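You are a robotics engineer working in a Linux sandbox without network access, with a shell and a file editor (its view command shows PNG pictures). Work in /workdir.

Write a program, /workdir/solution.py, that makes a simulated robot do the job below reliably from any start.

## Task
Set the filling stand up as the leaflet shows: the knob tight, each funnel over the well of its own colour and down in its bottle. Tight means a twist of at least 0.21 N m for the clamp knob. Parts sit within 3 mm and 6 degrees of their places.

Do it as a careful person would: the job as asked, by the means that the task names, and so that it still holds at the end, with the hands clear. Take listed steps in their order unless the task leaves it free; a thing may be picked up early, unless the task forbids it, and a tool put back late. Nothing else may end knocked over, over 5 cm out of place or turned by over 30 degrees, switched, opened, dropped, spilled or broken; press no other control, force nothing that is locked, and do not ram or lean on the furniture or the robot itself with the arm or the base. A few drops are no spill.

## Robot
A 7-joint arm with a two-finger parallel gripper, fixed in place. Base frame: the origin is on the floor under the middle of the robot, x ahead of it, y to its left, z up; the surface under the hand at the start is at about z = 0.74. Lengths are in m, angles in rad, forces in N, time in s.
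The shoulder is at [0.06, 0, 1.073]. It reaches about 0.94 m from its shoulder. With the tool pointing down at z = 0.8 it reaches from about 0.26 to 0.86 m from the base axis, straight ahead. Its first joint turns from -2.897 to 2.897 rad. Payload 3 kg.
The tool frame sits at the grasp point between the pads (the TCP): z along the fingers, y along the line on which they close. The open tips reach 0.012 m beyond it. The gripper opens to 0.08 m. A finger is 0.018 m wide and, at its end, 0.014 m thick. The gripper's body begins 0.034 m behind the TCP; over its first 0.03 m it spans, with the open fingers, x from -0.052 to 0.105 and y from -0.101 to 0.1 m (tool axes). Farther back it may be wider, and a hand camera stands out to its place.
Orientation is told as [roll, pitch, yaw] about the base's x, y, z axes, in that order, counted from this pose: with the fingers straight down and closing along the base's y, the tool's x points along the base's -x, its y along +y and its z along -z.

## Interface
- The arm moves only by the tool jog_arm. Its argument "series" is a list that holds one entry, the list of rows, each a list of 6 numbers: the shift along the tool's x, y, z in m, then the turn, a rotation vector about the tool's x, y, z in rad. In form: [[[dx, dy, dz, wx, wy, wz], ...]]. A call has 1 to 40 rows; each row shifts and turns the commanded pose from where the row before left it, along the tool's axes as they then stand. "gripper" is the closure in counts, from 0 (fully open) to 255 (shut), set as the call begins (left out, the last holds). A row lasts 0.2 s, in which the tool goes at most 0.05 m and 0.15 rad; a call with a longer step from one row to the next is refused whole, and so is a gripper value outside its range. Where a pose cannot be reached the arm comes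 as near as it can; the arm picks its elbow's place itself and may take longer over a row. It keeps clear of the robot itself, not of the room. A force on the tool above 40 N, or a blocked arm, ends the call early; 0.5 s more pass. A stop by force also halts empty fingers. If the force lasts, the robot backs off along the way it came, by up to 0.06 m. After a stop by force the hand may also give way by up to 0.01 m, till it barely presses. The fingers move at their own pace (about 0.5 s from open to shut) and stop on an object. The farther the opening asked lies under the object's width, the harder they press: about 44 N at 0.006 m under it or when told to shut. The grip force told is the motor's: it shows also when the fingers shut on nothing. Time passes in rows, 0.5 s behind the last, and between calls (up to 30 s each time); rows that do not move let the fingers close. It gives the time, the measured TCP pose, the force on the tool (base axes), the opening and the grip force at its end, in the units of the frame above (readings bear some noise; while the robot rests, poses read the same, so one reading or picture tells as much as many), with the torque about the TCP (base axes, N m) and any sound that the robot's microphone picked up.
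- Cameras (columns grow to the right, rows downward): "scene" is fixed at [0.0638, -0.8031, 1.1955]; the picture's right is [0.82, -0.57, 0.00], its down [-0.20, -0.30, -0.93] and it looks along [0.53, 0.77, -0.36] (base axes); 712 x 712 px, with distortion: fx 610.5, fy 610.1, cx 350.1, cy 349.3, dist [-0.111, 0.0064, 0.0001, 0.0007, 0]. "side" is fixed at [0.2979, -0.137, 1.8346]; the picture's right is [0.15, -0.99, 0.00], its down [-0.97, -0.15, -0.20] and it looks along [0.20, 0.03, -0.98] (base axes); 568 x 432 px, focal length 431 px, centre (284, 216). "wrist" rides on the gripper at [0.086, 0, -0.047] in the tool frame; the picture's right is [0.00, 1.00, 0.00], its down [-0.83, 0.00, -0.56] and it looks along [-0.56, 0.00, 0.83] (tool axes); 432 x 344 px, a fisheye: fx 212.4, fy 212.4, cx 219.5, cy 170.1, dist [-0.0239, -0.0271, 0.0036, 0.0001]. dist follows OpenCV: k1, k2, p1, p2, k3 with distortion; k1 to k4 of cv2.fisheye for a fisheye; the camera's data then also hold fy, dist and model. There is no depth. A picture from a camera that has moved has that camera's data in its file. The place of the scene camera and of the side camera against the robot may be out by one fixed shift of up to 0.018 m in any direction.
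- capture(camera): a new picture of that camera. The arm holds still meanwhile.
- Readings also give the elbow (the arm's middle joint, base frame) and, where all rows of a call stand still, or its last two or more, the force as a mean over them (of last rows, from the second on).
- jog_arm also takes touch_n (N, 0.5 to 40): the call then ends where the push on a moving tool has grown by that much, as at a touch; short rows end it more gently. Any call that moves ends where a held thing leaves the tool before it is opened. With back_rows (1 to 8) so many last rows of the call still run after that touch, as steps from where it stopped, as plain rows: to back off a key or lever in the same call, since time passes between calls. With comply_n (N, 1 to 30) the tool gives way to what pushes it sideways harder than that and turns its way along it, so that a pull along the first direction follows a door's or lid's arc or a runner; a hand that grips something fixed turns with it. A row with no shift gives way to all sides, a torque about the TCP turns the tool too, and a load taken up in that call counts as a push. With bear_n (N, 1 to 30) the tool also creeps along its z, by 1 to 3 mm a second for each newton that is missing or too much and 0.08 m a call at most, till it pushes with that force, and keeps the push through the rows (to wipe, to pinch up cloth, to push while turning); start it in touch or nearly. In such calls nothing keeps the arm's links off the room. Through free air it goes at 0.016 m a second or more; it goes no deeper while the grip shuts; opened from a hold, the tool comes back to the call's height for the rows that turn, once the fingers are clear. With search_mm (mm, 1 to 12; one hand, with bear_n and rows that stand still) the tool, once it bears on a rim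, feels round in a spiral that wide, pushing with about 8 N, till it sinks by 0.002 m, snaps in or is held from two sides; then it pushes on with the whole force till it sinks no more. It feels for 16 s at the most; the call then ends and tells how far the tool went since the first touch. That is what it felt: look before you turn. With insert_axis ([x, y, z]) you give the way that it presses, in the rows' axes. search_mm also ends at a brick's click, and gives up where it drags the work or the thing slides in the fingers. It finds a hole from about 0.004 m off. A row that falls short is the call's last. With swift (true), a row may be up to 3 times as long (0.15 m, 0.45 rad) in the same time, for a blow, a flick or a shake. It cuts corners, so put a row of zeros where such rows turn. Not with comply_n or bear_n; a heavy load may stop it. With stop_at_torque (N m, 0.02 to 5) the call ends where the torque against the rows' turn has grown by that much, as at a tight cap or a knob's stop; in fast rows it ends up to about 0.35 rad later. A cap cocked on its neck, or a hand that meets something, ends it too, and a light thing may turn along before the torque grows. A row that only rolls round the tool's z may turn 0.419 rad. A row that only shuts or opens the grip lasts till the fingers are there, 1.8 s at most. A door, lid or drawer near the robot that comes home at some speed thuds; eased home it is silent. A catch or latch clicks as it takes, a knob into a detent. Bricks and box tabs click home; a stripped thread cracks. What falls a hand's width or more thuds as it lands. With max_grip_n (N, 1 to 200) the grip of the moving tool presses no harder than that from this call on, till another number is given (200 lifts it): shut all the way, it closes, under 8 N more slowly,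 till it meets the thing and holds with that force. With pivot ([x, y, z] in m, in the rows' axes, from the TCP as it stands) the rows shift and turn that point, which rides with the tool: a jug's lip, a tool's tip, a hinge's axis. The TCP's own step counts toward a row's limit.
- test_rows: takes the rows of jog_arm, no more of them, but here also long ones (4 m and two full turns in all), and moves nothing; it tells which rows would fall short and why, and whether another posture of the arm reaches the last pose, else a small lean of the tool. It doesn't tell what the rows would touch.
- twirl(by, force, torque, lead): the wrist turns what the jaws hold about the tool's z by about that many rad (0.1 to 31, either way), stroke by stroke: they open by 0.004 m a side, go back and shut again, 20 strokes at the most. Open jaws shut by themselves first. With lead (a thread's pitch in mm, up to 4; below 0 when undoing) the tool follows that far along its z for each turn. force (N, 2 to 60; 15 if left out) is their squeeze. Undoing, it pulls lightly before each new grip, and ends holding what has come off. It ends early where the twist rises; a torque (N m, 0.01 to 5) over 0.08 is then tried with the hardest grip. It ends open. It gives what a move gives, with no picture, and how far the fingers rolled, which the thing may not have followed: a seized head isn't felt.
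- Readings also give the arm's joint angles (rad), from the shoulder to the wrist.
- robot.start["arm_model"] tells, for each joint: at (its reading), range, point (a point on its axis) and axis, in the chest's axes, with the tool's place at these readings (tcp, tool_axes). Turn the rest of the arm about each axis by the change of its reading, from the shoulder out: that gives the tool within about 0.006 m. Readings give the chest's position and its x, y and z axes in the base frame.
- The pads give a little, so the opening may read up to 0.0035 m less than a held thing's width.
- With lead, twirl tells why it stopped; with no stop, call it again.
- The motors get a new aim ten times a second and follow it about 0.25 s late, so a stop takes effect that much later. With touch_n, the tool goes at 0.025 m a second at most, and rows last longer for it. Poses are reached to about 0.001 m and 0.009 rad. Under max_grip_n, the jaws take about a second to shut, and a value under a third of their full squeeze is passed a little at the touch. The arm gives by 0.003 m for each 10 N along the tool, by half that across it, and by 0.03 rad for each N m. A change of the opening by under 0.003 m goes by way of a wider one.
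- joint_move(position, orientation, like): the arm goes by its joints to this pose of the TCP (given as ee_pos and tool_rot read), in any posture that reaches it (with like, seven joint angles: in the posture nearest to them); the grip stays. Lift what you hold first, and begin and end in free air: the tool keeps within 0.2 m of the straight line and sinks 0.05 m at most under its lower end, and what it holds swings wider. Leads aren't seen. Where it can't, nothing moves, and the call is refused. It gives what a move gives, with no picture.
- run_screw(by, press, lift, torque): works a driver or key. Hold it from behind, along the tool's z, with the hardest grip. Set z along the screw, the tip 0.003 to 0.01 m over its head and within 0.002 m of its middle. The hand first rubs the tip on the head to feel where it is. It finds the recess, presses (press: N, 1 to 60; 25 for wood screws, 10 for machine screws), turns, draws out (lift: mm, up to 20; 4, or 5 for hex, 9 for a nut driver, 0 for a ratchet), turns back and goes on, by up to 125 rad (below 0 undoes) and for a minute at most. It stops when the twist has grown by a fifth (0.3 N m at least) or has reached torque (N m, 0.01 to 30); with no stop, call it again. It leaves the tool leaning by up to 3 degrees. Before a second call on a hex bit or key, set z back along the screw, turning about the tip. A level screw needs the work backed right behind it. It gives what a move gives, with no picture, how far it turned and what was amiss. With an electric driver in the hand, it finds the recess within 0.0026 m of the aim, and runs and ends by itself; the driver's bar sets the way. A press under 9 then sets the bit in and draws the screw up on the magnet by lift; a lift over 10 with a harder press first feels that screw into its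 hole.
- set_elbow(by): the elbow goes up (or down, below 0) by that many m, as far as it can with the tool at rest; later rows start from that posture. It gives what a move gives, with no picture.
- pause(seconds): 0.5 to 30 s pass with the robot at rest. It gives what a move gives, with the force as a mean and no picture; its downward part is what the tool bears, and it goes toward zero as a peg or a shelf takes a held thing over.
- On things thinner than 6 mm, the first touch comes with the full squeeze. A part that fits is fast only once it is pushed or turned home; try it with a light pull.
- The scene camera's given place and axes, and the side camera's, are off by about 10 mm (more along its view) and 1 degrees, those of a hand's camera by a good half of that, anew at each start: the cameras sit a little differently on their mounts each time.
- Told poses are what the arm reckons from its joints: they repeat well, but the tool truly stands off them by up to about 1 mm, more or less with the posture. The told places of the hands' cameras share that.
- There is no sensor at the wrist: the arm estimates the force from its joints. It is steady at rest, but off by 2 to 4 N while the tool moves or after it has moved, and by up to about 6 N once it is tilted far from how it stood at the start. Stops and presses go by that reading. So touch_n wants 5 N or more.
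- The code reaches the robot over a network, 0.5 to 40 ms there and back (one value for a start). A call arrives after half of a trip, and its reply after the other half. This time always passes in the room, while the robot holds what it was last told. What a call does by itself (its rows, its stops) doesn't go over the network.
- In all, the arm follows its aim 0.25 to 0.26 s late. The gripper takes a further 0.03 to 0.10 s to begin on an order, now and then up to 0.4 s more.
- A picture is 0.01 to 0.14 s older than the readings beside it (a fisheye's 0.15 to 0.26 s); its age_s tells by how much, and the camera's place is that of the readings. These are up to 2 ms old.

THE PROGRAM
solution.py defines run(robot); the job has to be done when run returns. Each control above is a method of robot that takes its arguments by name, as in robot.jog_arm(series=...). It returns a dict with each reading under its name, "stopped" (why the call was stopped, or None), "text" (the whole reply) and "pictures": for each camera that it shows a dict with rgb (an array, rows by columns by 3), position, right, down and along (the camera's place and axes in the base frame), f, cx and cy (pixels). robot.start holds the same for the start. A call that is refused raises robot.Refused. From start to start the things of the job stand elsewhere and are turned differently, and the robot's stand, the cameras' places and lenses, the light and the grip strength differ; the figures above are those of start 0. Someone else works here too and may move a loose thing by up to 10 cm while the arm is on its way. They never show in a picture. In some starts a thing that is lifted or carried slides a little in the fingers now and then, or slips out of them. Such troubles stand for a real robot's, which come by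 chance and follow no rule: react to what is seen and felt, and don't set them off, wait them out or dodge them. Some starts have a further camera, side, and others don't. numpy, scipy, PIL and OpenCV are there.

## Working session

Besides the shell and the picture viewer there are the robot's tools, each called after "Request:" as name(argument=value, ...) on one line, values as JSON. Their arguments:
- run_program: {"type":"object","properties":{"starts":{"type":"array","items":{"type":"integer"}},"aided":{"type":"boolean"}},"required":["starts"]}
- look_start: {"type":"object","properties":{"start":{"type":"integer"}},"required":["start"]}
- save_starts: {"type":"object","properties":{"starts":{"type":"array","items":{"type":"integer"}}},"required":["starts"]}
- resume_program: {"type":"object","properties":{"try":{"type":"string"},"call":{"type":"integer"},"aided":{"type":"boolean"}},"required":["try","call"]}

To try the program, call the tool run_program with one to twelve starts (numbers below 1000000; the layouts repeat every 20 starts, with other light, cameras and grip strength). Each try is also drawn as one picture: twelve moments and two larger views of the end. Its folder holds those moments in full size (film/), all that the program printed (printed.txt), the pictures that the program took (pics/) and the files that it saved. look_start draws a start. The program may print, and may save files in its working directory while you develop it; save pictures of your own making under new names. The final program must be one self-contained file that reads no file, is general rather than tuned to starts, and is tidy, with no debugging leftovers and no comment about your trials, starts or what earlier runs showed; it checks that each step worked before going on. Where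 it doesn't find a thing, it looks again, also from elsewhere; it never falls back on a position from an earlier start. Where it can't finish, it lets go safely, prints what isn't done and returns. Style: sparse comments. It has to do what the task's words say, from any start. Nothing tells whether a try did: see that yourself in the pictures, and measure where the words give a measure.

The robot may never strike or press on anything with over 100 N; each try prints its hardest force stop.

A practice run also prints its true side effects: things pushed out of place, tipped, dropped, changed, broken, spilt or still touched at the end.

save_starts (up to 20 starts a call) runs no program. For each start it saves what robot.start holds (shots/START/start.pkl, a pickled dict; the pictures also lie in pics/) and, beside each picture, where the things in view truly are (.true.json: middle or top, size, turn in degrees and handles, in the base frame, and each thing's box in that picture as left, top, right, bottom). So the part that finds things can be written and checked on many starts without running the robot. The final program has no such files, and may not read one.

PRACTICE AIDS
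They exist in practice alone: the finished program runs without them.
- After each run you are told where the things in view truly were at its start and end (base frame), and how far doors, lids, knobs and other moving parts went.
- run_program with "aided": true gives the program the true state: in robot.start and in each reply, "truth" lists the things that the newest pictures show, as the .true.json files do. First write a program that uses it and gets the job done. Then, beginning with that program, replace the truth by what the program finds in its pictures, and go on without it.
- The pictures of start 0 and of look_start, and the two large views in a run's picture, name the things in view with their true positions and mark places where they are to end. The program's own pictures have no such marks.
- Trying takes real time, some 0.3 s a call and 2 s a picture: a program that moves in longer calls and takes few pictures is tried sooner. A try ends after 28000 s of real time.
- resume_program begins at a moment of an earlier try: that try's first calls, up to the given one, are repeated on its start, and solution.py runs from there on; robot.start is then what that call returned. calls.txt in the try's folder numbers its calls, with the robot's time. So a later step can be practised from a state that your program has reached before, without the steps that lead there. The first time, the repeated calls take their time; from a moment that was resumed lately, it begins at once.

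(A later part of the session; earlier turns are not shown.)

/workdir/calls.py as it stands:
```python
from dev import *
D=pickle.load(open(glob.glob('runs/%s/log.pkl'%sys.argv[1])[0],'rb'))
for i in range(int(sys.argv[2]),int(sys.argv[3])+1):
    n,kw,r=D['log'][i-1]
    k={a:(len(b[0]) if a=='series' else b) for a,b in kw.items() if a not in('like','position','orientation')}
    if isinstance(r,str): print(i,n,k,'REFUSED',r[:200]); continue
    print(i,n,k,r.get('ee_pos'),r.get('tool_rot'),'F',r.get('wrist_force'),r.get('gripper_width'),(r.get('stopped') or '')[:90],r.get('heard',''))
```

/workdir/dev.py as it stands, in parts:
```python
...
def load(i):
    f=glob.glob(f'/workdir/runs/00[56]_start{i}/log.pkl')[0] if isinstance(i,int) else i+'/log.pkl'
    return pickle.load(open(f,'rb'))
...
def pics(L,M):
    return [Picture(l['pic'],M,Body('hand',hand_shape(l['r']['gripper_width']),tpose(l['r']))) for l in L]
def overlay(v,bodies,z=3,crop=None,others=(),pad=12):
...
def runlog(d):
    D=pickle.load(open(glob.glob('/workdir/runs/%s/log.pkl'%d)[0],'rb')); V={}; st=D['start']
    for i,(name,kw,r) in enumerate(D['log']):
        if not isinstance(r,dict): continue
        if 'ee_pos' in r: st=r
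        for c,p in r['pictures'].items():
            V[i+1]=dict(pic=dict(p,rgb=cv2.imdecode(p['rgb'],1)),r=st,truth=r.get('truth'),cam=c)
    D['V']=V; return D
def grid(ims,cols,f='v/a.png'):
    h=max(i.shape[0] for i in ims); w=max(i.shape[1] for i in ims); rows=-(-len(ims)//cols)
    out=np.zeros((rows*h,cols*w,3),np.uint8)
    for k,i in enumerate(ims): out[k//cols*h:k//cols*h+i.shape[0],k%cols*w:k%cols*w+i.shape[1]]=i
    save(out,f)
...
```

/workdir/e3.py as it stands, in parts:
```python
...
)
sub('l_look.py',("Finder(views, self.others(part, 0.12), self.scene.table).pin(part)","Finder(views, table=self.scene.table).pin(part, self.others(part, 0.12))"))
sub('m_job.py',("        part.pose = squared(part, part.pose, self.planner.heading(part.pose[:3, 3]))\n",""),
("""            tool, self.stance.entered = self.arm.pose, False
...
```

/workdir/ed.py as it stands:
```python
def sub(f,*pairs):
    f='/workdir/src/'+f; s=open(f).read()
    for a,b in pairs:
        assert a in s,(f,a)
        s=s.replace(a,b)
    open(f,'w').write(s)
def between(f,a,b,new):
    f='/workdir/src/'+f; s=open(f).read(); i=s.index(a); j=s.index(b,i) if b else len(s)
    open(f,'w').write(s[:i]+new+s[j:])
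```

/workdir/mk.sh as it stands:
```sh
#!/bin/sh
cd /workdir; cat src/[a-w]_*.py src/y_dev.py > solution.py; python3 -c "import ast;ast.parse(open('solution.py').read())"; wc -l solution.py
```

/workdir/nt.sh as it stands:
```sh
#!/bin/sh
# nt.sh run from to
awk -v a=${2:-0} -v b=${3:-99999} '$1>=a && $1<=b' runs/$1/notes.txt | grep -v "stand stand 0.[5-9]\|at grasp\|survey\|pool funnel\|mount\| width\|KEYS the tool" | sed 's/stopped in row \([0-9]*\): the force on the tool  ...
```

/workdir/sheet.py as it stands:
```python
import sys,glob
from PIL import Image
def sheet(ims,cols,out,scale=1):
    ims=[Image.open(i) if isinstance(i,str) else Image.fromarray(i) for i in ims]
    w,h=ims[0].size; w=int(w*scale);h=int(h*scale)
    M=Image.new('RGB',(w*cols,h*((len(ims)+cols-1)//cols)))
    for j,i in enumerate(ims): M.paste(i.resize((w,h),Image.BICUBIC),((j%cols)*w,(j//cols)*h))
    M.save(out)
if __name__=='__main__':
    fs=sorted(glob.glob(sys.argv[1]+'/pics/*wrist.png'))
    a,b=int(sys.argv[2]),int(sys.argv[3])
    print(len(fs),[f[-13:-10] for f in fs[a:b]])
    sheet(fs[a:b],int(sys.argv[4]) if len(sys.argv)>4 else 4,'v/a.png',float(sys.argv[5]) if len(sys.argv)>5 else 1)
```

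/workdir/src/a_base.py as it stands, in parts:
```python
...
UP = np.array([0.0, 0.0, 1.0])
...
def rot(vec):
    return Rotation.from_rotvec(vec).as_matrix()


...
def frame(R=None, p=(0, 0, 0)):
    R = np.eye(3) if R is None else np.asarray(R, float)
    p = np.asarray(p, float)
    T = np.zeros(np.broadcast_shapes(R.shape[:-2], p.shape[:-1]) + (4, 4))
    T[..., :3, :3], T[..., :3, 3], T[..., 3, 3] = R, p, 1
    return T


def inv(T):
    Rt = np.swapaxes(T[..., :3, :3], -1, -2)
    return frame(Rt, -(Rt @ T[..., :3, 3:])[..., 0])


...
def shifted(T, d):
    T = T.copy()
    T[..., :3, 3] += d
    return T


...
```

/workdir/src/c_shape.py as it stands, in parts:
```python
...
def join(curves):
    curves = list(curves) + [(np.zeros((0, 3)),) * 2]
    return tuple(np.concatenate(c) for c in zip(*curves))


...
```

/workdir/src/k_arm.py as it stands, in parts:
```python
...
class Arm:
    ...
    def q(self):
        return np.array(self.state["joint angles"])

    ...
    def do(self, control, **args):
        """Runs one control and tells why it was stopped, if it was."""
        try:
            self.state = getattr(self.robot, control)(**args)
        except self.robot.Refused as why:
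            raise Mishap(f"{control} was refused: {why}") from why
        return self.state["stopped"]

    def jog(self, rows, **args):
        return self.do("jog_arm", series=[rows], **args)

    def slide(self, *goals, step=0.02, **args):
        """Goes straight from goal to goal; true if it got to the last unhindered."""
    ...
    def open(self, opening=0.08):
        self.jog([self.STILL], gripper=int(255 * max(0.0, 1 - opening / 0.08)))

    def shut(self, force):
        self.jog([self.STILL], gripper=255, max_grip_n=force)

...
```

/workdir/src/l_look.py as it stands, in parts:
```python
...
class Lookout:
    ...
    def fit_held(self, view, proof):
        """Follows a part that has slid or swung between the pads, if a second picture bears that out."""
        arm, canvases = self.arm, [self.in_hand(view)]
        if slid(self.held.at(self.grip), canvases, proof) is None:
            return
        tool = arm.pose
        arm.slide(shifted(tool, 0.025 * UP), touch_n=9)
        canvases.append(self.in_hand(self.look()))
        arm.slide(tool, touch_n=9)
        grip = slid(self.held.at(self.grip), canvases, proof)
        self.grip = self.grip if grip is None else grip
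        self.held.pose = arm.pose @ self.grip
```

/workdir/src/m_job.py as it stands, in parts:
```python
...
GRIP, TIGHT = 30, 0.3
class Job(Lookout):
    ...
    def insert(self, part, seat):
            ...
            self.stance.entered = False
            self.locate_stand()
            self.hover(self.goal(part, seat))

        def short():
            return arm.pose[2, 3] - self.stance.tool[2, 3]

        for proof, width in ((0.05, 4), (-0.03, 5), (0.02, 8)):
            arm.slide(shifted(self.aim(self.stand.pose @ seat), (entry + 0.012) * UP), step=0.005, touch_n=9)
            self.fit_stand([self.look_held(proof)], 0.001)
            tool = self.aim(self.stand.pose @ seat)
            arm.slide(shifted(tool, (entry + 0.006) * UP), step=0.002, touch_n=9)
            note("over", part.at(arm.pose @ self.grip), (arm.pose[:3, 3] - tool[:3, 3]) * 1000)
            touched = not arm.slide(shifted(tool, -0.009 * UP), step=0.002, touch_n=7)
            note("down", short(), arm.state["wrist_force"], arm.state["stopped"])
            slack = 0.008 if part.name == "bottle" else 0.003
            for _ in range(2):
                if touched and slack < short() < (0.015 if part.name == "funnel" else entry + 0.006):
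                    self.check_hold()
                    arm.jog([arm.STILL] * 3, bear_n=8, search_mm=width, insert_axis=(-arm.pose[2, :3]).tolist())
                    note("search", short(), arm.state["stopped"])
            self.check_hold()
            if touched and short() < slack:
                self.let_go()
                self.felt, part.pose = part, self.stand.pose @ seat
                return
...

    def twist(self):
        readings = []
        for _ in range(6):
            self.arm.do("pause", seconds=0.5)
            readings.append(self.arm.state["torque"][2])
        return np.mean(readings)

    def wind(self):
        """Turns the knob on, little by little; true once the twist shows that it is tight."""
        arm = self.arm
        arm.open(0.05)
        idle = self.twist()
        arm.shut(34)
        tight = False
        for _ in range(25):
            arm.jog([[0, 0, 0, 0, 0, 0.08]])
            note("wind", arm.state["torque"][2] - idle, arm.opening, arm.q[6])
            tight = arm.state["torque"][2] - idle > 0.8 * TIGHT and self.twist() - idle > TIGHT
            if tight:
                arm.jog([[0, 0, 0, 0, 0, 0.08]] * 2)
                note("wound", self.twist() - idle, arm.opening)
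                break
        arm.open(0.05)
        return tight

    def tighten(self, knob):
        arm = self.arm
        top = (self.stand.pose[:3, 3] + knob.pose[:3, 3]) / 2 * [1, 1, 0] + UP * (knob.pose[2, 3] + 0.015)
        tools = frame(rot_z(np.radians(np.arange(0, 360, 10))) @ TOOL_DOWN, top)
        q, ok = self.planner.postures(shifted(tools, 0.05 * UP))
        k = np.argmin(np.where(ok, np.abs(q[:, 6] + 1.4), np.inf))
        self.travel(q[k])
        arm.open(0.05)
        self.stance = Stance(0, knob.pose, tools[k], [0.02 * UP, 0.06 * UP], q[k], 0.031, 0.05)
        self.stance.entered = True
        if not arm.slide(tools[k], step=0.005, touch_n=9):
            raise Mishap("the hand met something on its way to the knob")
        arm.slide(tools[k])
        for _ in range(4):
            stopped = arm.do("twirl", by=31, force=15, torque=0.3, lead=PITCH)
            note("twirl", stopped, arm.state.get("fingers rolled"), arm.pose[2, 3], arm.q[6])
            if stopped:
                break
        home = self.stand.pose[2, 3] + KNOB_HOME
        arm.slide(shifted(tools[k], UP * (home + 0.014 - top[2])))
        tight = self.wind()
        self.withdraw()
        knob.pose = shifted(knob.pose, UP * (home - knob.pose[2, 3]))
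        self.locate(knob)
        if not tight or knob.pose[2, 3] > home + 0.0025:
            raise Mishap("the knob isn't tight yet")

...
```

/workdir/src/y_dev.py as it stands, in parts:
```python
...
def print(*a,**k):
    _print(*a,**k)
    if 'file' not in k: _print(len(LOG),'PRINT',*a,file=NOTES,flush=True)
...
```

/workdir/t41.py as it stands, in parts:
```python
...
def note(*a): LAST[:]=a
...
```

```bash
cd /workdir && for s in 20 21 29; do echo start $s; ./nt.sh 018_start$s | grep "plan\|search\|down\|find\|recheck\|PRINT\|put" | cut -c1-110; done
```

```text
start 20
68 plan 0.001737 0.063 0 [0.0 0.0 141.5]
103 down 0.0006089 [0.4 -0.3 1.3] touch 14
127 plan 0.1121 0.063 0 [0.0 0.0 141.5]
165 down 0.0008832 [-0.7 1.5 2.2] touch 15
189 plan 0.03358 0.069 8.538e-07 [0.0 0.0 5.0]
224 down 0.000128 [1.4 0.7 2.4] touch 18
248 plan 2.208 0.0515 19.2 [-6.17 0.25 17.56]
286 down 0.005489 [1.1 -0.1 1.8] touch 6
287 search -0.0001114 stopped in row 3: it sank and bears again or is held from two sides; 
372 plan 1.414e-08 0.0995 0 [0.0 0.0 67.0]
414 down 0.0001973 [-0.2 1.0 1.1] touch 33
436 plan 0.3623 0.0995 9.507 [-0.26 1.47 78.18]
463 down 0.0003251 [0.1 1.6 1.7] touch 32
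485 plan 0.1198 0.066 8.538e-07 [0.0 0.0 33.6]
508 down -0.001313 [-1.5 0.7 3.4] touch 17
532 plan 0.1576 0.066 0 [0.0 0.0 33.6]
559 down -0.0008239 [1.1 1.8 3.3] touch 17
571 PRINT cpu 75 calls 571 t 985
start 21
68 plan 1.534 None 18.88 [-2.09 -0.2 60.46]
91 put down bottle 0.46 [3.2 12.3 -125.6] t89.8/90; touch 17
104 plan 0.9664 0.063 44.45 [0.0 0.0 145.0]
130 down 0.001151 [0.8 1.3 1.1] touch 15
152 plan 9.996e-09 0.063 0 [0.0 0.0 141.5]
174 down 0.0005101 [-1.2 -0.5 1.0] touch 15
200 plan 1.264e-08 0.069 0 [0.0 0.0 5.0]
223 down -0.0002079 [-0.2 0.4 0.7] touch 19
248 plan 0.05214 0.0515 0 [0.0 0.0 16.4]
272 down -0.0004577 [0.0 -0.6 0.4] touch 10
366 plan 2.979 0.0995 29.28 [-6.54 1.84 60.91]
413 down 0.0008531 [0.1 0.3 1.9] touch 32
439 plan 7.743e-09 0.0995 0 [0.0 0.0 67.0]
481 down -1.037e-05 [-0.1 1.3 0.8] touch 34
505 plan 0.1198 0.066 1.207e-06 [0.0 0.0 33.6]
529 down -0.0007932 [-2.1 -1.6 1.7] touch 18
552 plan 0.1198 0.066 0 [0.0 0.0 33.6]
574 down -0.0005776 [-0.9 0.2 0.0] touch 19
587 PRINT cpu 102 calls 587 t 1059
start 29
68 plan 2.107 0.063 28.74 [-0.15 0.08 143.31]
99 down -0.006372 [1.8 1.5 5.1] None
108 down 0.005762 [2.6 0.7 0.5] touch 12
134 find again bottle 0.22 bottle 0.29 [1.2 2.1 -10.5] t102.4/111;
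146 plan 1.183 None 20 [-0.0 0.0 67.0]
174 put down bottle 0.35 [0.6 -1.6 -128.4] t89.8/90; touch 17
186 recheck bottle 0.1927
186 plan 0.9683 0.063 44.57 [0.0 0.0 145.0]
217 down 0.0001775 [2.7 0.1 0.3] touch 16
241 plan 1.861e-08 0.063 8.538e-07 [0.0 0.0 141.5]
272 down -0.001245 [-0.6 0.8 0.1] touch 16
296 plan 3.029e-05 0.069 0 [0.0 0.0 5.0]
331 down -0.0006628 [-0.3 2.6 2.0] touch 19
356 plan 0.0401 0.0515 1.198 [0.12 0.23 17.66]
378 down -0.0006816 [-1.7 1.1 0.6] touch 9
456 plan 2.581e-08 0.0995 1.207e-06 [0.0 0.0 67.0]
479 down 4.579e-05 [-0.3 0.5 1.0] touch 34
505 plan 0.0006864 0.0995 8.538e-07 [0.0 0.0 67.0]
533 down -0.001214 [0.6 2.3 1.0] touch 34
558 plan 0.1198 0.066 0 [0.0 0.0 33.6]
582 down -0.0004183 [-0.1 1.1 1.6] touch 18
607 plan 0.1693 0.066 8.538e-07 [0.0 0.0 33.6]
630 down -0.0007706 [-0.2 1.7 0.3] touch 18
644 PRINT cpu 107 calls 644 t 1125
```

```bash
cd /workdir && export OMP_NUM_THREADS=1 OPENBLAS_NUM_THREADS=1 && ./nt.sh 018_start29 60 190 | cut -c1-130; cat > t42.py <<'E'
from dev import *
d=sys.argv[1]; D=runlog(d); V=D['V']; ks=[k for k in sorted(V) if int(sys.argv[2])<=k<=int(sys.argv[3])]
ims=[]
for k in ks:
    im=V[k]['pic']['rgb'].copy(); cv2.putText(im,str(k),(5,20),0,0.7,(255,255,0),2); ims.append(im)
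    if len(sys.argv)>4: print(k,V[k]['r']['ee_pos'],V[k]['r']['gripper_width'],[(t['centre'],t['tilt']) for t in V[k]['truth'] or [] if sys.argv[4] in t['name']])
grid(ims,4)
E
python3 t42.py 018_start29 74 134 bottle; python3 - <<'E'
import pickle
L=pickle.load(open('/workdir/runs/018_start27/log.pkl','rb'))['log']
print(' '.join('%s%.2f'%(l[0][0],l[2]['torque'][2]) for l in L[298:365] if 'torque' in l[2]))
E
```

```text
68 confirm bottle 0.33 [0.7 -1.4 0.5] t81.0/82; (2.1mm 0.4deg)
68 plan 2.107 0.063 28.74 [-0.15 0.08 143.31]
74 approach bottle 0.31 [0.6 -1.4 0.5] t80.9/82; 0.3035 0.981 (0.2mm 0.1deg)
77 approach bottle 0.29 [0.3 -1.4 0.9] t81.0/82; 0.1677 0.6273 (0.7mm 0.2deg)
83 held bottle 0.2067 0.3137 0.107 [-7.31 -1.1 -0.12] (7.5mm 0.4deg)
87 held bottle 0.1852 0.382 0.1662 [-8.44 -0.53 0.21] (8.6mm 0.6deg)
94 held bottle 0.2652 0.3302 0.06499 [-0.32 0.41 1.97] (4.7mm 2.0deg)
97 held bottle 0.2789 0.2985 0.01962 [-0.23 0.43 2.03] (4.8mm 2.1deg)
98 over bottle 0.33 [1.4 -1.6 -12.9] t0.2/1; [0.05 0.09 23.83]
99 down -0.006372 [1.8 1.5 5.1] None
102 held bottle 0.2347 0.2527 0.018 [-0.04 -0.34 3.07] (10.8mm 5.8deg)
106 held bottle 0.2882 0.3591 0.05001 [-1.79 1.48 3.92] (8.4mm 3.3deg)
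107 over bottle 0.33 [0.9 -2.4 -10.7] t0.2/0; [0.21 -0.58 24.26]
108 down 0.005762 [2.6 0.7 0.5] touch 12
121 confirm bottle 0.05 [31.4 12.6 -37.3] t1.0/0; (35.5mm 1.0deg)
134 pool bottle 0.14 [45.4 -19.2 3.6] t0.3/0; bottle 0.11 [-23.9 9.5 47.3] t0.4/111; bottle 0.07 [36.9 -2.1 40.4] t0.1/111; bottle
134 pool bottle 0.29 [1.2 2.1 -10.5] t102.4/111; bottle 0.22 [-74.4 55.7 -50.5] t89.8/0; bottle 0.19 [11.9 51.1 -12.7] t94.3/111; 
134 find again bottle 0.22 bottle 0.29 [1.2 2.1 -10.5] t102.4/111;
146 confirm bottle 0.35 [-1.1 -0.2 -0.4] t110.0/111; (21.1mm 7.9deg)
146 plan 1.183 None 20 [-0.0 0.0 67.0]
151 approach bottle 0.33 [-1.1 -0.2 -0.2] t110.0/111; 0.2643 0.9586 (0.3mm 0.2deg)
154 approach bottle 0.35 [-1.1 -0.3 -0.2] t109.9/111; 0.3574 0.9718 (0.2mm 0.1deg)
160 held bottle 0.1654 0.2987 0.1333 [-0.7 -0.76 -0.92] (2.9mm 1.4deg)
164 held bottle 0.1642 0.2362 -0.001257 [-0.67 -0.77 -0.87] (2.8mm 1.3deg)
168 held bottle 0.2333 0.3201 0.08683 [-0.67 -0.64 -0.92] (3.0mm 1.4deg)
172 held bottle 0.2488 0.3239 0.05488 [-0.64 -0.72 -1.03] (3.0mm 1.3deg)
174 put down bottle 0.35 [0.6 -1.6 -128.4] t89.8/90; touch 17
186 recheck bottle 0.1927
186 confirm bottle 0.49 [-0.6 -0.9 0.1] t89.6/90; (0.5mm 0.5deg)
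186 plan 0.9683 0.063 44.57 [0.0 0.0 145.0]
74 [0.7026, 0.292, 0.8828] 0.0481 [([0.685, 0.361, 0.774], 82), ([0.509, 0.343, 0.817], 0)]
77 [0.6888, 0.2931, 0.8238] 0.0481 [([0.685, 0.361, 0.774], 82), ([0.509, 0.343, 0.817], 0)]
83 [0.7031, 0.2917, 0.8822] 0.0235 [([0.705, 0.359, 0.872], 82), ([0.509, 0.343, 0.817], 0)]
86 [0.7031, 0.292, 0.9072] 0.0235 [([0.705, 0.359, 0.897], 82), ([0.509, 0.343, 0.817], 0)]
94 [0.6674, 0.1595, 0.9675] 0.0235 [([0.667, 0.161, 0.9], 0), ([0.509, 0.343, 0.817], 0)]
97 [0.6668, 0.1598, 0.9338] 0.0235 [([0.666, 0.161, 0.866], 1), ([0.509, 0.343, 0.817], 0)]
102 [0.6667, 0.1599, 0.9312] 0.0235 [([0.667, 0.161, 0.864], 0), ([0.509, 0.343, 0.817], 0)]
105 [0.6668, 0.1597, 0.9562] 0.0235 [([0.666, 0.161, 0.889], 0), ([0.509, 0.343, 0.817], 0)]
114 [0.68, 0.1586, 0.9665] 0.0483 [([0.596, 0.194, 0.779], 111), ([0.509, 0.343, 0.817], 0)]
118 [0.6674, 0.1263, 0.9627] 0.0483 [([0.596, 0.194, 0.779], 111), ([0.509, 0.343, 0.817], 0)]
121 [0.7005, 0.1591, 0.9625] 0.0483 [([0.596, 0.194, 0.779], 111), ([0.509, 0.343, 0.817], 0)]
124 [0.6945, 0.1552, 1.0638] 0.0483 [([0.596, 0.194, 0.779], 111), ([0.509, 0.343, 0.817], 0)]
127 [0.6064, 0.0434, 1.0283] 0.0483 [([0.596, 0.194, 0.779], 111), ([0.509, 0.343, 0.817], 0)]
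131 [0.5768, 0.1947, 1.0455] 0.0483 [([0.596, 0.194, 0.779], 111), ([0.509, 0.343, 0.817], 0)]
134 [0.5012, 0.127, 0.9984] 0.0483 [([0.596, 0.194, 0.779], 111), ([0.509, 0.343, 0.817], 0)]
j0.11 p0.08 p0.08 p0.11 p0.19 p0.19 p0.16 j0.20 j0.41 p0.06 p0.08 p0.08 p0.08 p0.08 p0.10 j0.15 j0.26 j0.01 j0.46 p0.23 p0.19 p0.16 p0.25 p0.20 p0.08 j0.65 p0.23 p0.04 p0.04 p0.12 p0.13 p0.16 j0.54 p0.49 p0.41 p0.13 p-0.07 p0.10 p0.28 j0.76 p0.62 p0.51 p0.02 p0.50 p0.22 p0.21 j0.73 p0.37 p0.59 p0.06 p0.16 p0.23 p0.01 j0.62 p0.53 p0.30 p0.51 p0.44 p0.26 p0.07 j0.54 p0.29 p0.08 p0.28 p0.61 p-0.06 p0.14
```

View /workdir/v/a.png

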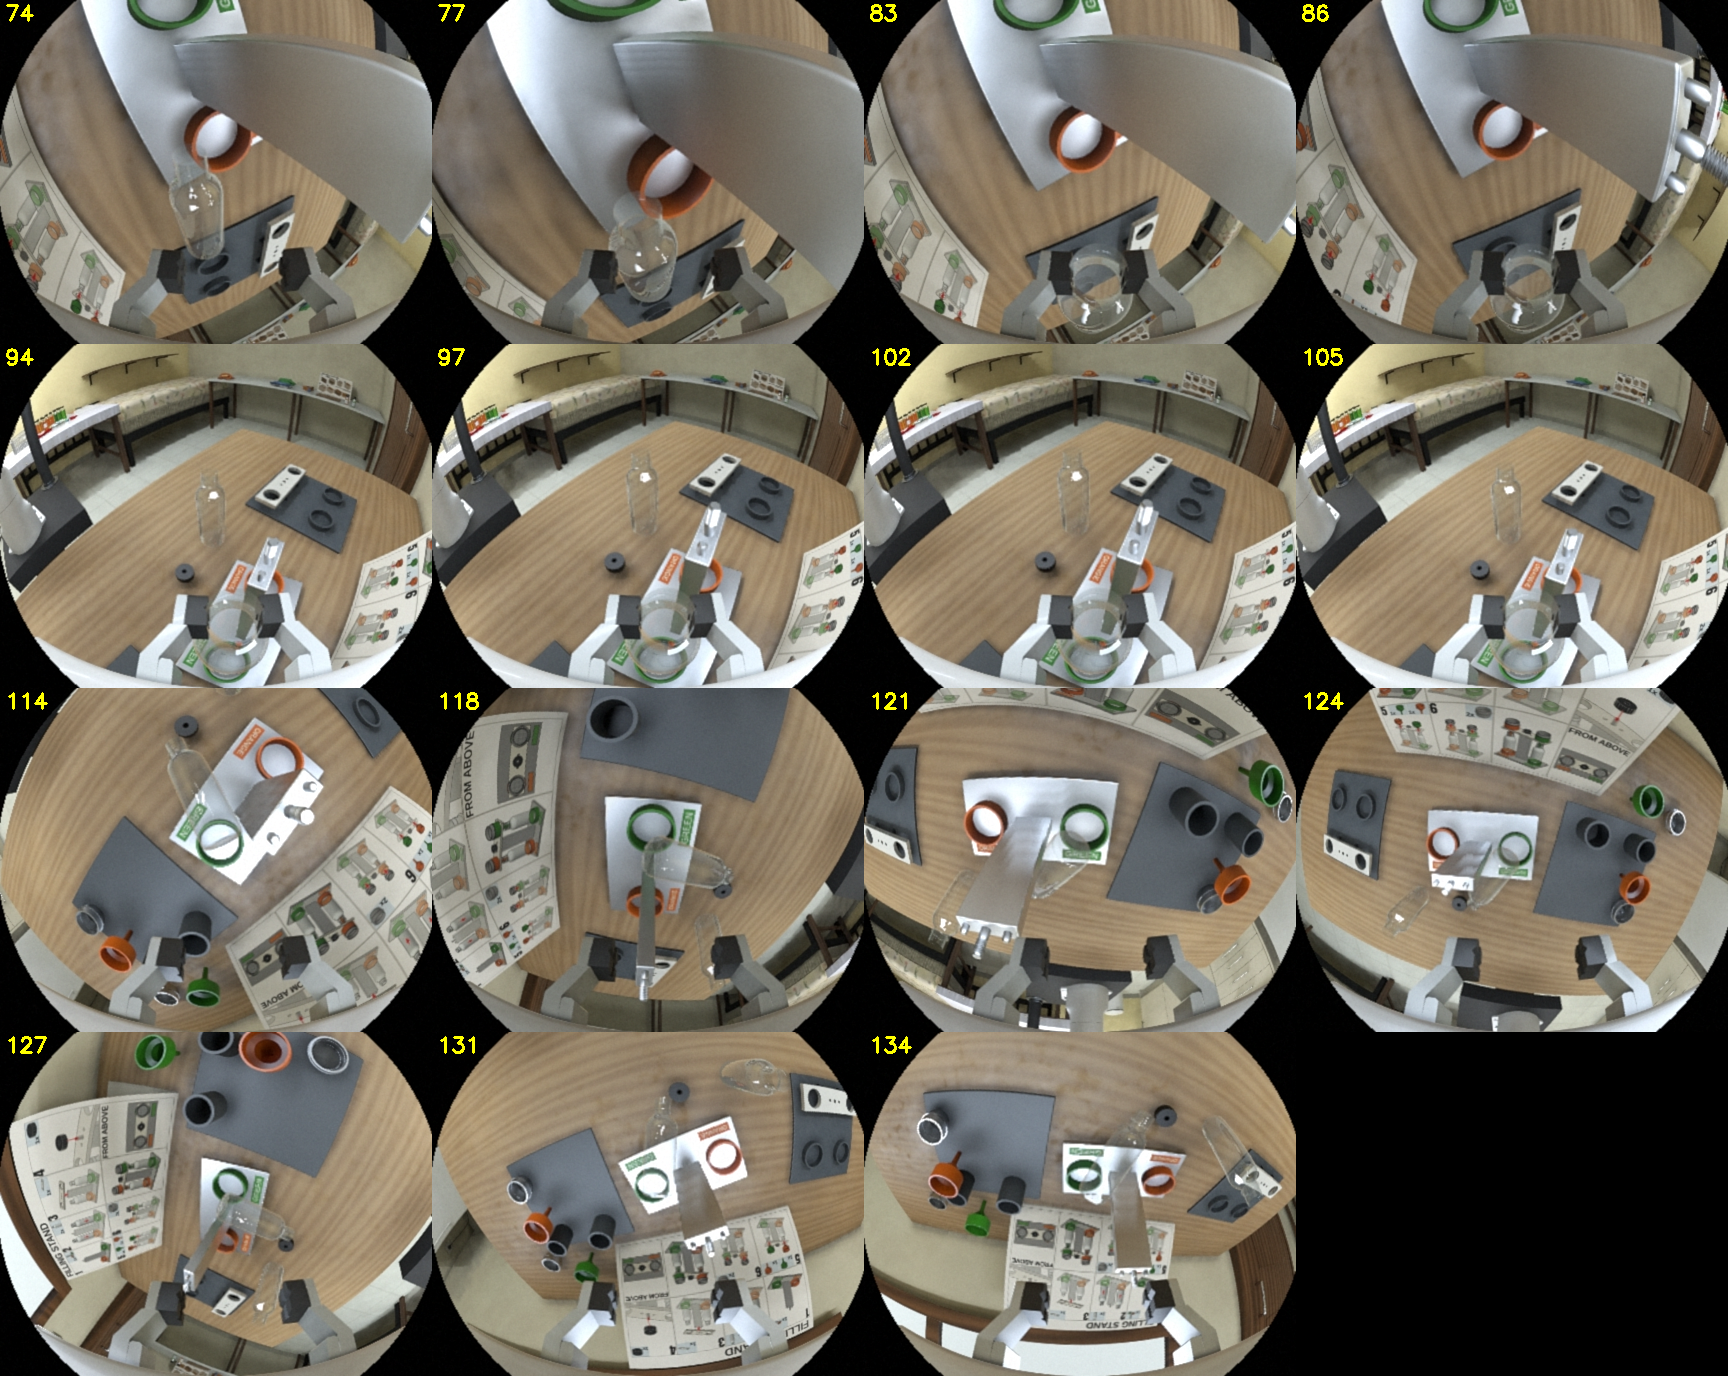

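```bash
cd /workdir && export OMP_NUM_THREADS=1 OPENBLAS_NUM_THREADS=1 && python3 - <<'E'
from ed import *
sub('l_look.py',
('''        self.grip = self.grip if grip is None else grip
        self.held.pose = arm.pose @ self.grip
''','''        if grip is not None:
            # Glass doesn't show how far it has slid along its axis; that is left to touch.
            along = (inv(grip) - inv(self.grip))[2, 3] * self.held.shape.clear
            self.grip = grip @ frame(None, along * UP)
        self.held.pose = arm.pose @ self.grip
'''))
sub('m_job.py',
('shifted(tool, -0.009 * UP), step=0.002, touch_n=7)','shifted(tool, -0.012 * UP), step=0.002, touch_n=7)'),
('slack = 0.008 if part.name == "bottle" else 0.003\n            for','slack = 0.011 if part.name == "bottle" else 0.003\n            for'),
('(entry + 0.012) * UP), step=0.005, touch_n=9)','(entry + 0.014) * UP), step=0.005, touch_n=9)'),
('arm.slide(shifted(tool, (entry + 0.006) * UP), step=0.002, touch_n=9)','arm.slide(shifted(tool, (entry + 0.01) * UP), step=0.002, touch_n=9)'),
('else entry + 0.006):','else entry + 0.01):'),
)
between('m_job.py','    def twist(self):','    def tighten','''    def wind(self):
        """Turns the knob on till the pads ride over its corners, and tells the twist that it bore."""
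        arm, idle, twists, narrowest = self.arm, [], [0, 0], np.inf
        arm.open(0.05)
        for _ in range(6):
            arm.do("pause", seconds=0.5)
            idle.append(arm.state["torque"][2])
        arm.shut(34)
        while len(twists) < 28 and arm.opening < narrowest + 0.001 and np.mean(twists[-3:]) < 3 * TIGHT:
            narrowest = min(narrowest, arm.opening)
            arm.jog([[0, 0, 0, 0, 0, 0.08]])
            twists.append(arm.state["torque"][2] - np.mean(idle))
            note("wind", twists[-1], arm.opening, arm.q[6])
        arm.open(0.05)
        return np.convolve(twists, np.ones(3) / 3, "valid").max()

''')
sub('m_job.py',('tight = self.wind()','twist = self.wind()'),('if not tight or knob','if twist < TIGHT or knob'))
E
./mk.sh; python3 - <<'E'
import numpy as np
exec(open('/workdir/src/a_base.py').read())
g=frame(rot([0.1,2.5,0.3]),[0.01,0,0.14]); g2=g@frame(None,[0.001,0,0.008])
al=(inv(g2)-inv(g))[2,3]; print(inv(g)[:3,3],inv(g2@frame(None,al*UP))[:3,3])
E
```

```text
2030 solution.py
[ 0.08779219 -0.03323321  0.10434599] [ 0.08679219 -0.03323321  0.10434599]
```

Request:
run_program(starts=[22,23,24,28,31,32], aided=true)

```text
start 22: the program ran to its end; ended at 1218 s after 754 calls; force stops 0; side effects: none; picture: runs/019_start22/film.png
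truly, at the start (base frame, m): filling stand middle [0.565, 0.524, 0.845], turned -7.0 degrees; funnel bridge middle [0.327, 0.639, 0.765], turned -45.0 degrees; open bottle middle [0.229, 0.784, 0.817], turned -76.0 degrees; filling funnel middle [0.861, 0.245, 0.763], turned -150.0 degrees; strainer cup middle [0.497, 0.277, 0.756], turned -73.0 degrees; open bottle middle [0.45, 0.774, 0.825], turned 32.0 degrees; filling funnel middle [0.727, 0.361, 0.788], turned 73.0 degrees; strainer cup middle [0.695, 0.116, 0.756], turned 89.0 degrees; clamp knob middle [0.428, 0.372, 0.749], turned 176.0 degrees
truly, at the end (base frame, m): filling stand middle [0.565, 0.524, 0.845], turned -7.0 degrees; funnel bridge middle [0.564, 0.524, 0.932], turned -7.0 degrees; open bottle middle [0.634, 0.516, 0.83], turned -156.0 degrees; filling funnel middle [0.497, 0.532, 0.923], turned -67.0 degrees; strainer cup middle [0.632, 0.517, 0.961], turned -61.0 degrees; open bottle middle [0.499, 0.533, 0.83], turned 2.0 degrees; filling funnel middle [0.632, 0.516, 0.923], turned -171.0 degrees; strainer cup middle [0.498, 0.532, 0.961], turned 130.0 degrees; clamp knob middle [0.565, 0.524, 0.946], turned 147.0 degrees; leaflet middle [0.732, 0.715, 0.873], turned -44.0 degrees; parts board middle [0.762, 0.31, 0.772], turned -45.0 degrees; parts board middle [0.38, 0.692, 0.751], turned -45.0 degrees
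Trying again: the bottle seems to have moved
Trying again: a move was stopped: the held thing left the tool; the commanded pose is now the measured one
Trying again: the funnel slipped out
Trying again: a move was stopped: the held thing left the tool; the commanded pose is now the measured one
cpu 87 calls 754 t 1218

start 23: the program ran to its end; ended at 896 s after 499 calls; force stops 0; side effects: none; picture: runs/019_start23/film.png
truly, at the start (base frame, m): filling stand middle [0.308, 0.553, 0.845], turned 137.0 degrees; funnel bridge middle [0.115, 0.78, 0.765], turned -45.0 degrees; open bottle middle [0.228, 0.776, 0.825], turned 25.0 degrees; filling funnel middle [0.547, 0.306, 0.788], turned -151.0 degrees; strainer cup middle [0.429, 0.621, 0.756], turned 49.0 degrees; open bottle middle [0.098, 0.487, 0.817], turned -179.0 degrees; filling funnel middle [0.694, 0.533, 0.78], turned -64.0 degrees; strainer cup middle [0.432, 0.32, 0.756], turned 75.0 degrees; clamp knob middle [0.595, 0.472, 0.757], turned 11.0 degrees
truly, at the end (base frame, m): filling stand middle [0.308, 0.553, 0.845], turned 137.0 degrees; funnel bridge middle [0.308, 0.553, 0.932], turned -43.0 degrees; open bottle middle [0.258, 0.6, 0.83], turned -44.0 degrees; filling funnel middle [0.357, 0.507, 0.923], turned -121.0 degrees; strainer cup middle [0.259, 0.599, 0.961], turned 70.0 degrees; open bottle middle [0.359, 0.506, 0.83], turned 161.0 degrees; filling funnel middle [0.259, 0.599, 0.923], turned -122.0 degrees; strainer cup middle [0.358, 0.506, 0.961], turned 94.0 degrees; clamp knob middle [0.308, 0.553, 0.946], turned -5.0 degrees; parts board middle [0.168, 0.833, 0.751], turned -45.0 degrees; leaflet middle [0.55, 0.797, 0.873], turned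 -44.0 degrees
cpu 57 calls 499 t 896

start 24: the program ran to its end; ended at 896 s after 496 calls; force stops 0; side effects: filler bottle1 broken; picture: runs/019_start24/film.png
truly, at the start (base frame, m): filling stand middle [0.563, -0.163, 0.845], turned 159.0 degrees; funnel bridge middle [0.583, 0.12, 0.765], turned -90.0 degrees; open bottle middle [0.449, 0.158, 0.817], turned -54.0 degrees; filling funnel middle [0.72, -0.589, 0.78], turned -66.0 degrees; strainer cup middle [0.419, -0.406, 0.756], turned -43.0 degrees; open bottle middle [0.729, 0.119, 0.825], turned -179.0 degrees; filling funnel middle [0.63, -0.382, 0.788], turned 130.0 degrees; strainer cup middle [0.608, -0.508, 0.764], turned 170.0 degrees; clamp knob middle [0.732, -0.155, 0.749], turned 47.0 degrees; parts board middle [0.658, 0.12, 0.751], turned -90.0 degrees
truly, at the end (base frame, m): filling stand middle [0.563, -0.164, 0.845], turned 159.0 degrees; funnel bridge middle [0.563, -0.164, 0.932], turned 158.0 degrees; open bottle middle [0.499, -0.14, 0.83], turned -82.0 degrees; filling funnel middle [0.627, -0.188, 0.923], turned -42.0 degrees; strainer cup middle [0.628, -0.189, 0.961], turned -3.0 degrees; open bottle middle [0.625, -0.187, 0.83], turned -175.0 degrees; filling funnel middle [0.5, -0.139, 0.923], turned 141.0 degrees; strainer cup middle [0.5, -0.14, 0.961], turned -168.0 degrees; clamp knob middle [0.563, -0.164, 0.946], turned -15.0 degrees
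cpu 57 calls 496 t 896

start 28: the program ran to its end; ended at 743 s after 378 calls; force stops 0; side effects: none; picture: runs/019_start28/film.png
truly, at the start (base frame, m): filling stand middle [0.439, 0.011, 0.845], turned -101.0 degrees; funnel bridge middle [0.582, 0.313, 0.765], turned -86.0 degrees; open bottle middle [0.857, 0.361, 0.764], turned 94.0 degrees; filling funnel middle [0.579, -0.209, 0.788], turned -131.0 degrees; strainer cup middle [0.59, 0.011, 0.756], turned -146.0 degrees; open bottle middle [0.711, 0.266, 0.825], turned -86.0 degrees; filling funnel middle [0.602, 0.113, 0.78], turned -144.0 degrees; strainer cup middle [0.612, -0.321, 0.764], turned 6.0 degrees; clamp knob middle [0.651, -0.251, 0.757], turned -23.0 degrees; parts board middle [0.657, 0.318, 0.751], turned -86.0 degrees
truly, at the end (base frame, m): filling stand middle [0.439, 0.011, 0.845], turned -101.0 degrees; funnel bridge middle [0.582, 0.313, 0.765], turned -86.0 degrees; open bottle middle [0.861, 0.359, 0.764], turned 99.0 degrees; filling funnel middle [0.579, -0.209, 0.788], turned -131.0 degrees; strainer cup middle [0.59, 0.011, 0.756], turned -146.0 degrees; open bottle middle [0.711, 0.266, 0.825], turned -86.0 degrees; filling funnel middle [0.602, 0.113, 0.78], turned -144.0 degrees; strainer cup middle [0.612, -0.321, 0.764], turned 6.0 degrees; clamp knob middle [0.651, -0.251, 0.757], turned -23.0 degrees; parts board middle [0.657, 0.318, 0.751], turned -86.0 degrees; leaflet middle [0.902, 0.056, 0.873], turned -91.0 degrees
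Trying again: the fingers missed the bottle
Trying again: the fingers missed the bottle
Trying again: the fingers missed the bottle
Trying again: the fingers missed the bottle
Trying again: the fingers missed the bottle
Trying again: the fingers missed the bottle
Trying again: the fingers missed the bottle
Trying again: the fingers missed the bottle
Trying again: the fingers missed the bottle
Trying again: the fingers missed the bottle
Trying again: the fingers missed the bottle
Trying again: the fingers missed the bottle
Stopped because the bottle isn't in place. Not done: bottle, bridge, knob, funnel, cup
cpu 187 calls 378 t 743

start 31: the program ran to its end; ended at 1035 s after 595 calls; force stops 1, the hardest at 40 N; side effects: none; picture: runs/019_start31/film.png
truly, at the start (base frame, m): filling stand middle [0.597, -0.09, 0.845], turned 171.0 degrees; funnel bridge middle [0.54, 0.133, 0.765], turned -82.0 degrees; open bottle middle [0.602, 0.244, 0.825], turned 14.0 degrees; filling funnel middle [0.699, -0.527, 0.788], turned -25.0 degrees; strainer cup middle [0.67, -0.365, 0.764], turned -94.0 degrees; open bottle middle [0.733, -0.066, 0.764], turned 164.0 degrees; filling funnel middle [0.531, -0.219, 0.78], turned -83.0 degrees; strainer cup middle [0.454, -0.544, 0.756], turned -91.0 degrees; clamp knob middle [0.766, -0.097, 0.749], turned -144.0 degrees; parts board middle [0.658, -0.42, 0.772], turned -90.0 degrees
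truly, at the end (base frame, m): filling stand middle [0.597, -0.09, 0.845], turned 171.0 degrees; funnel bridge middle [0.597, -0.09, 0.932], turned 171.0 degrees; open bottle middle [0.665, -0.101, 0.83], turned 15.0 degrees; filling funnel middle [0.665, -0.101, 0.923], turned 146.0 degrees; strainer cup middle [0.531, -0.079, 0.961], turned -74.0 degrees; open bottle middle [0.531, -0.078, 0.83], turned -38.0 degrees; filling funnel middle [0.531, -0.079, 0.923], turned -73.0 degrees; strainer cup middle [0.665, -0.102, 0.961], turned -54.0 degrees; clamp knob middle [0.597, -0.09, 0.946], turned 156.0 degrees; parts board middle [0.616, 0.141, 0.751], turned -81.0 degrees
Trying again: a move was stopped: the held thing left the tool; the commanded pose is now the measured one
Trying again: the fingers missed the bridge
cpu 68 calls 595 t 1035

start 32: the program ran to its end; ended at 956 s after 527 calls; force stops 0; side effects: none; picture: runs/019_start32/film.png
truly, at the start (base frame, m): filling stand middle [0.592, -0.065, 0.845], turned 86.0 degrees; funnel bridge middle [0.528, 0.273, 0.765], turned -111.0 degrees; open bottle middle [0.798, 0.177, 0.764], turned -110.0 degrees; filling funnel middle [0.888, -0.337, 0.78], turned 95.0 degrees; strainer cup middle [0.457, -0.326, 0.756], turned -14.0 degrees; open bottle middle [0.455, 0.033, 0.817], turned 96.0 degrees; filling funnel middle [0.642, -0.299, 0.788], turned 101.0 degrees; strainer cup middle [0.543, -0.496, 0.756], turned 68.0 degrees; clamp knob middle [0.479, -0.108, 0.749], turned -129.0 degrees; parts board middle [0.648, -0.304, 0.772], turned -91.0 degrees; parts board middle [0.598, 0.247, 0.751], turned -111.0 degrees
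truly, at the end (base frame, m): filling stand middle [0.591, -0.065, 0.845], turned 86.0 degrees; funnel bridge middle [0.592, -0.065, 0.932], turned -95.0 degrees; open bottle middle [0.586, -0.132, 0.83], turned 2.0 degrees; filling funnel middle [0.586, -0.134, 0.923], turned 121.0 degrees; strainer cup middle [0.587, -0.134, 0.961], turned 12.0 degrees; open bottle middle [0.596, 0.001, 0.83], turned 36.0 degrees; filling funnel middle [0.598, 0.003, 0.923], turned 131.0 degrees; strainer cup middle [0.598, 0.003, 0.961], turned 118.0 degrees; clamp knob middle [0.591, -0.065, 0.946], turned -162.0 degrees; leaflet middle [0.922, -0.071, 0.873], turned -91.0 degrees; parts board middle [0.598, 0.247, 0.751], turned -111.0 degrees
cpu 76 calls 527 t 956
```

```bash
cd /workdir; ./nt.sh 019_start24 60 190 | cut -c1-130; python3 calls.py 019_start24 76 160 | grep -v "capture\|pause" | cut -c1-190
```

```text
67 confirm bottle 0.35 [1.4 -0.1 2.1] t0.0/0; (3.0mm 0.2deg)
67 plan 7.743e-09 0.063 0 [0.0 0.0 141.5]
71 approach bottle 0.34 [1.3 -0.0 2.2] t0.0/0; 0.2798 0.8957 (0.2mm 0.0deg)
74 approach bottle 0.34 [1.0 0.3 2.6] t0.0/0; 0.3607 0.9565 (0.6mm 0.0deg)
76 KEYS heard=crack
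80 held bottle 0.1296 0.3229 0.1933 [-4.19 0.26 2.37] (6.6mm 1.5deg)
84 held bottle 0.1452 0.3306 0.1758 [-4.16 0.29 2.2] (6.5mm 1.5deg)
87 held bottle 0.2854 0.3531 0.06764 [-5.71 1.7 2.58] (7.5mm 0.8deg)
90 held bottle 0.2245 0.3351 0.1106 [-8.38 0.94 -1.97] (15.8mm 5.4deg)
94 held bottle 0.2519 0.3247 0.02205 [-9.03 0.97 1.2] (16.3mm 5.4deg)
95 over bottle 0.35 [2.5 -5.4 -3.0] t0.4/2; [0.18 -0.86 26.97]
96 down 0.003474 [1.1 1.4 0.1] touch 16
108 confirm bottle 0.29 [0.8 0.4 1.1] t0.0/0; (3.7mm 0.0deg)
108 sits bottle [2.16 -1.63 2.08] 2.832e-06
120 confirm bottle 0.44 [0.0 0.4 1.2] t0.0/0; (1.9mm 0.4deg)
120 plan 0.004401 0.063 0 [0.0 0.0 141.5]
125 approach bottle 0.40 [0.0 0.3 1.3] t0.0/0; 0.3017 0.8951 (0.1mm 0.0deg)
128 approach bottle 0.42 [0.1 -0.1 1.8] t0.0/0; 0.3358 0.9812 (0.6mm 0.0deg)
134 held bottle 0.4322 0.457 0.0248 [0.06 0.3 1.16] (1.2mm 0.1deg)
139 held bottle 0.3397 0.3925 0.05287 [0.17 0.43 1.04] (1.1mm 0.0deg)
142 held bottle 0.3296 0.357 0.02735 [0.22 0.32 -1.5] (1.7mm 0.5deg)
143 over bottle 0.44 [-1.7 0.2 -1.8] t0.2/0; [-0.96 -0.21 28.05]
144 down 0.002852 [0.9 0.8 0.5] touch 16
156 confirm bottle 0.24 [0.3 -0.5 3.6] t0.0/0; (4.6mm 0.0deg)
156 sits bottle [0.9 0.56 4.23] 3.818e-06
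165 confirm bridge 0.87 [0.7 0.2 0.2] t0.0/0 y0.0; (0.5mm 0.0deg)
165 plan 2.059e-08 0.069 8.538e-07 [0.0 0.0 5.0]
169 approach bridge 0.89 [0.6 0.4 0.2] t0.0/0 y-0.0; 0.89 0.9872 (0.2mm 0.0deg)
172 approach bridge 0.89 [0.4 0.6 0.2] t0.0/0 y-0.0; 0.8578 0.9973 (0.3mm 0.0deg)
178 held bridge 0.8209 0.8304 0.00955 [-0.65 0.2 0.21] (0.7mm 0.2deg)
182 held bridge 0.8005 0.8115 0.01103 [-0.64 0.18 0.18] (0.7mm 0.2deg)
185 held bridge 0.8129 0.8213 0.008453 [-0.65 0.17 0.18] (0.7mm 0.2deg)
186 over bridge 0.87 [0.3 -0.8 -4.9] t0.0/0 y-0.5; [-0.19 -0.52 33.62]
187 down -0.0001809 [1.1 2.7 -0.2] touch 20
76 jog_arm {'series': 1, 'gripper': 255, 'max_grip_n': 30} [0.7301, 0.1195, 0.8921] [0.0, 0.002, -1.135] F [0.7, -0.1, 0.0] 0.0221  crack
77 jog_arm {'series': 5, 'touch_n': 12} [0.7298, 0.1197, 0.9123] [0.0, 0.002, -1.135] F [1.9, 1.0, -0.3] 0.0221  
78 jog_arm {'series': 16, 'touch_n': 20} [0.7299, 0.1193, 0.9923] [0.0, 0.002, -1.135] F [1.2, 0.8, 0.2] 0.0221  
81 jog_arm {'series': 2, 'touch_n': 9} [0.7301, 0.12, 1.0176] [0.0, 0.002, -1.135] F [0.1, 1.2, 0.1] 0.0221  
84 jog_arm {'series': 2, 'touch_n': 9} [0.7298, 0.1191, 0.9917] [0.002, -0.005, -1.135] F [-0.7, 0.2, 1.0] 0.0221  
85 joint_move {} [0.626, -0.186, 0.9567] [0.002, 0.028, -1.107] F [1.2, 2.6, -0.7] 0.0218  
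88 jog_arm {'series': 7, 'touch_n': 9} [0.6264, -0.186, 0.9253] [0.002, 0.028, -1.107] F [0.2, 1.1, -0.3] 0.0218  
91 jog_arm {'series': 2, 'touch_n': 9} [0.6262, -0.1862, 0.9502] [0.002, 0.028, -1.107] F [-0.1, 3.2, -0.1] 0.0218  
94 jog_arm {'series': 2, 'touch_n': 9} [0.6266, -0.186, 0.9266] [0.004, 0.028, -1.107] F [-0.6, 1.5, 0.6] 0.0218  
95 jog_arm {'series': 3, 'touch_n': 9} [0.6265, -0.1867, 0.9205] [-0.005, 0.024, -1.106] F [0.2, 2.5, 0.3] 0.0218  
96 jog_arm {'series': 20, 'touch_n': 7} [0.6257, -0.186, 0.897] [-0.002, 0.031, -1.105] F [1.1, 1.4, 0.1] 0.0218 stopped in row 16: the force on the tool changed by as much as was asked; the
97 jog_arm {'series': 1, 'gripper': 102} [0.6256, -0.1858, 0.8967] [-0.002, 0.031, -1.105] F [1.2, 1.4, -0.7] 0.0476  
98 jog_arm {'series': 14, 'touch_n': 20} [0.6261, -0.1862, 0.96] [-0.002, 0.032, -1.106] F [0.9, 2.1, -0.6] 0.0476  
99 joint_move {} [0.629, -0.1924, 0.9706] [0.003, 0.298, -1.367] F [2.0, 1.0, -0.4] 0.0476  
102 joint_move {} [0.621, -0.2101, 0.9654] [0.138, 0.045, -0.059] F [1.0, 1.3, 0.3] 0.0476  
103 joint_move {} [0.6153, -0.2234, 0.9655] [-0.002, -0.002, 1.251] F [0.3, 1.8, 0.6] 0.0476  
106 joint_move {} [0.6621, -0.2, 0.9657] [0.004, -0.004, 2.824] F [-0.5, 0.2, -1.0] 0.0476  
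109 joint_move {} [0.61, 0.0173, 0.9675] [0.003, 0.004, -3.11] F [0.2, 0.6, -0.2] 0.0476  
110 joint_move {} [0.4838, 0.1704, 0.954] [0.002, -0.002, -2.754] F [0.2, 1.2, -0.9] 0.0476  
113 joint_move {} [0.4653, 0.1447, 0.9557] [-0.002, -0.002, 2.48] F [0.7, 1.4, -0.1] 0.0476  
114 joint_move {} [0.4444, 0.1204, 0.9545] [0.002, -0.002, 1.431] F [1.3, 0.9, 0.9] 0.0476  
117 joint_move {} [0.4338, 0.1512, 0.9543] [-0.003, -0.002, 0.386] F [0.3, 1.4, -0.5] 0.0476  
118 joint_move {} [0.4214, 0.1804, 0.9546] [-0.003, 0.002, -0.663] F [0.8, 0.6, 0.0] 0.0476  
121 joint_move {} [0.4352, 0.1698, 0.9687] [0.002, 0.004, 0.909] F [0.1, 1.3, -0.5] 0.0476  
122 joint_move {} [0.4491, 0.1581, 0.9829] [0.002, 0.003, 2.48] F [-0.2, 1.7, 1.1] 0.0476  
123 jog_arm {'series': 1, 'gripper': 102} [0.4491, 0.158, 0.983] [0.002, 0.003, 2.478] F [0.0, 1.3, 1.7] 0.0476  
126 jog_arm {'series': 13, 'touch_n': 9} [0.449, 0.1581, 0.9232] [0.002, -0.005, 2.487] F [0.5, 1.2, 0.8] 0.0476  
129 jog_arm {'series': 9, 'touch_n': 9} [0.4493, 0.1583, 0.8827] [-0.002, 0.0, 2.48] F [0.7, 0.5, -0.4] 0.0476  
130 jog_arm {'series': 1, 'gripper': 255, 'max_grip_n': 30} [0.4492, 0.1583, 0.8828] [-0.002, 0.0, 2.48] F [0.1, 0.2, -0.5] 0.0241  
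131 jog_arm {'series': 6, 'touch_n': 12} [0.4488, 0.158, 0.9039] [-0.002, 0.0, 2.48] F [2.5, 1.7, -0.3] 0.0241  
132 jog_arm {'series': 16, 'touch_n': 20} [0.4486, 0.1578, 0.9837] [-0.002, 0.0, 2.48] F [1.8, 1.4, -0.5] 0.0241  
135 joint_move {} [0.4488, 0.1578, 1.0535] [-0.002, 0.0, 2.48] F [0.9, 1.5, -0.6] 0.0241  
136 joint_move {} [0.5035, 0.0161, 1.0064] [0.0, -0.002, 2.234] F [1.2, 1.6, -0.1] 0.0241  
137 joint_move {} [0.5009, -0.1398, 0.9565] [0.0, 0.003, 1.995] F [0.8, 0.4, -1.8] 0.0241  
140 jog_arm {'series': 7, 'touch_n': 9} [0.4998, -0.1389, 0.9246] [0.002, -0.003, 1.997] F [-0.3, 1.1, -0.6] 0.0241  
143 jog_arm {'series': 2, 'touch_n': 9} [0.4984, -0.1388, 0.9212] [0.002, -0.003, 1.997] F [0.9, 0.8, -0.9] 0.0241  
144 jog_arm {'series': 21, 'touch_n': 7} [0.4987, -0.1391, 0.896] [-0.002, 0.005, 1.997] F [0.9, 0.8, 0.5] 0.0241 stopped in row 16: the force on the tool changed by as much as was asked; th
145 jog_arm {'series': 1, 'gripper': 102} [0.4987, -0.1391, 0.896] [-0.002, 0.005, 1.997] F [0.7, 1.1, -0.3] 0.0483  
146 jog_arm {'series': 14, 'touch_n': 20} [0.4983, -0.1391, 0.9589] [-0.002, 0.005, 1.997] F [0.0, 0.8, 0.1] 0.0483  
147 joint_move {} [0.4951, -0.1351, 0.9705] [-0.002, 0.304, 2.312] F [1.4, 1.3, -1.0] 0.0483  
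150 joint_move {} [0.4757, -0.135, 0.9665] [-0.171, 0.052, 0.986] F [0.2, 1.1, -0.7] 0.0483  
151 joint_move {} [0.4584, -0.1249, 0.9638] [0.002, -0.051, -0.307] F [1.8, 1.3, -2.0] 0.0483  
154 joint_move {} [0.5108, -0.104, 0.9658] [-0.002, 0.0, -1.881] F [0.6, 0.2, -0.6] 0.0483  
157 joint_move {} [0.5835, 0.1167, 0.9115] [0.002, 0.297, -1.864] F [0.9, 0.1, -0.1] 0.0483  
160 joint_move {} [0.5388, 0.1105, 0.9038] [-0.002, -0.047, 0.227] F [1.2, 1.9, 0.3] 0.0483  
```

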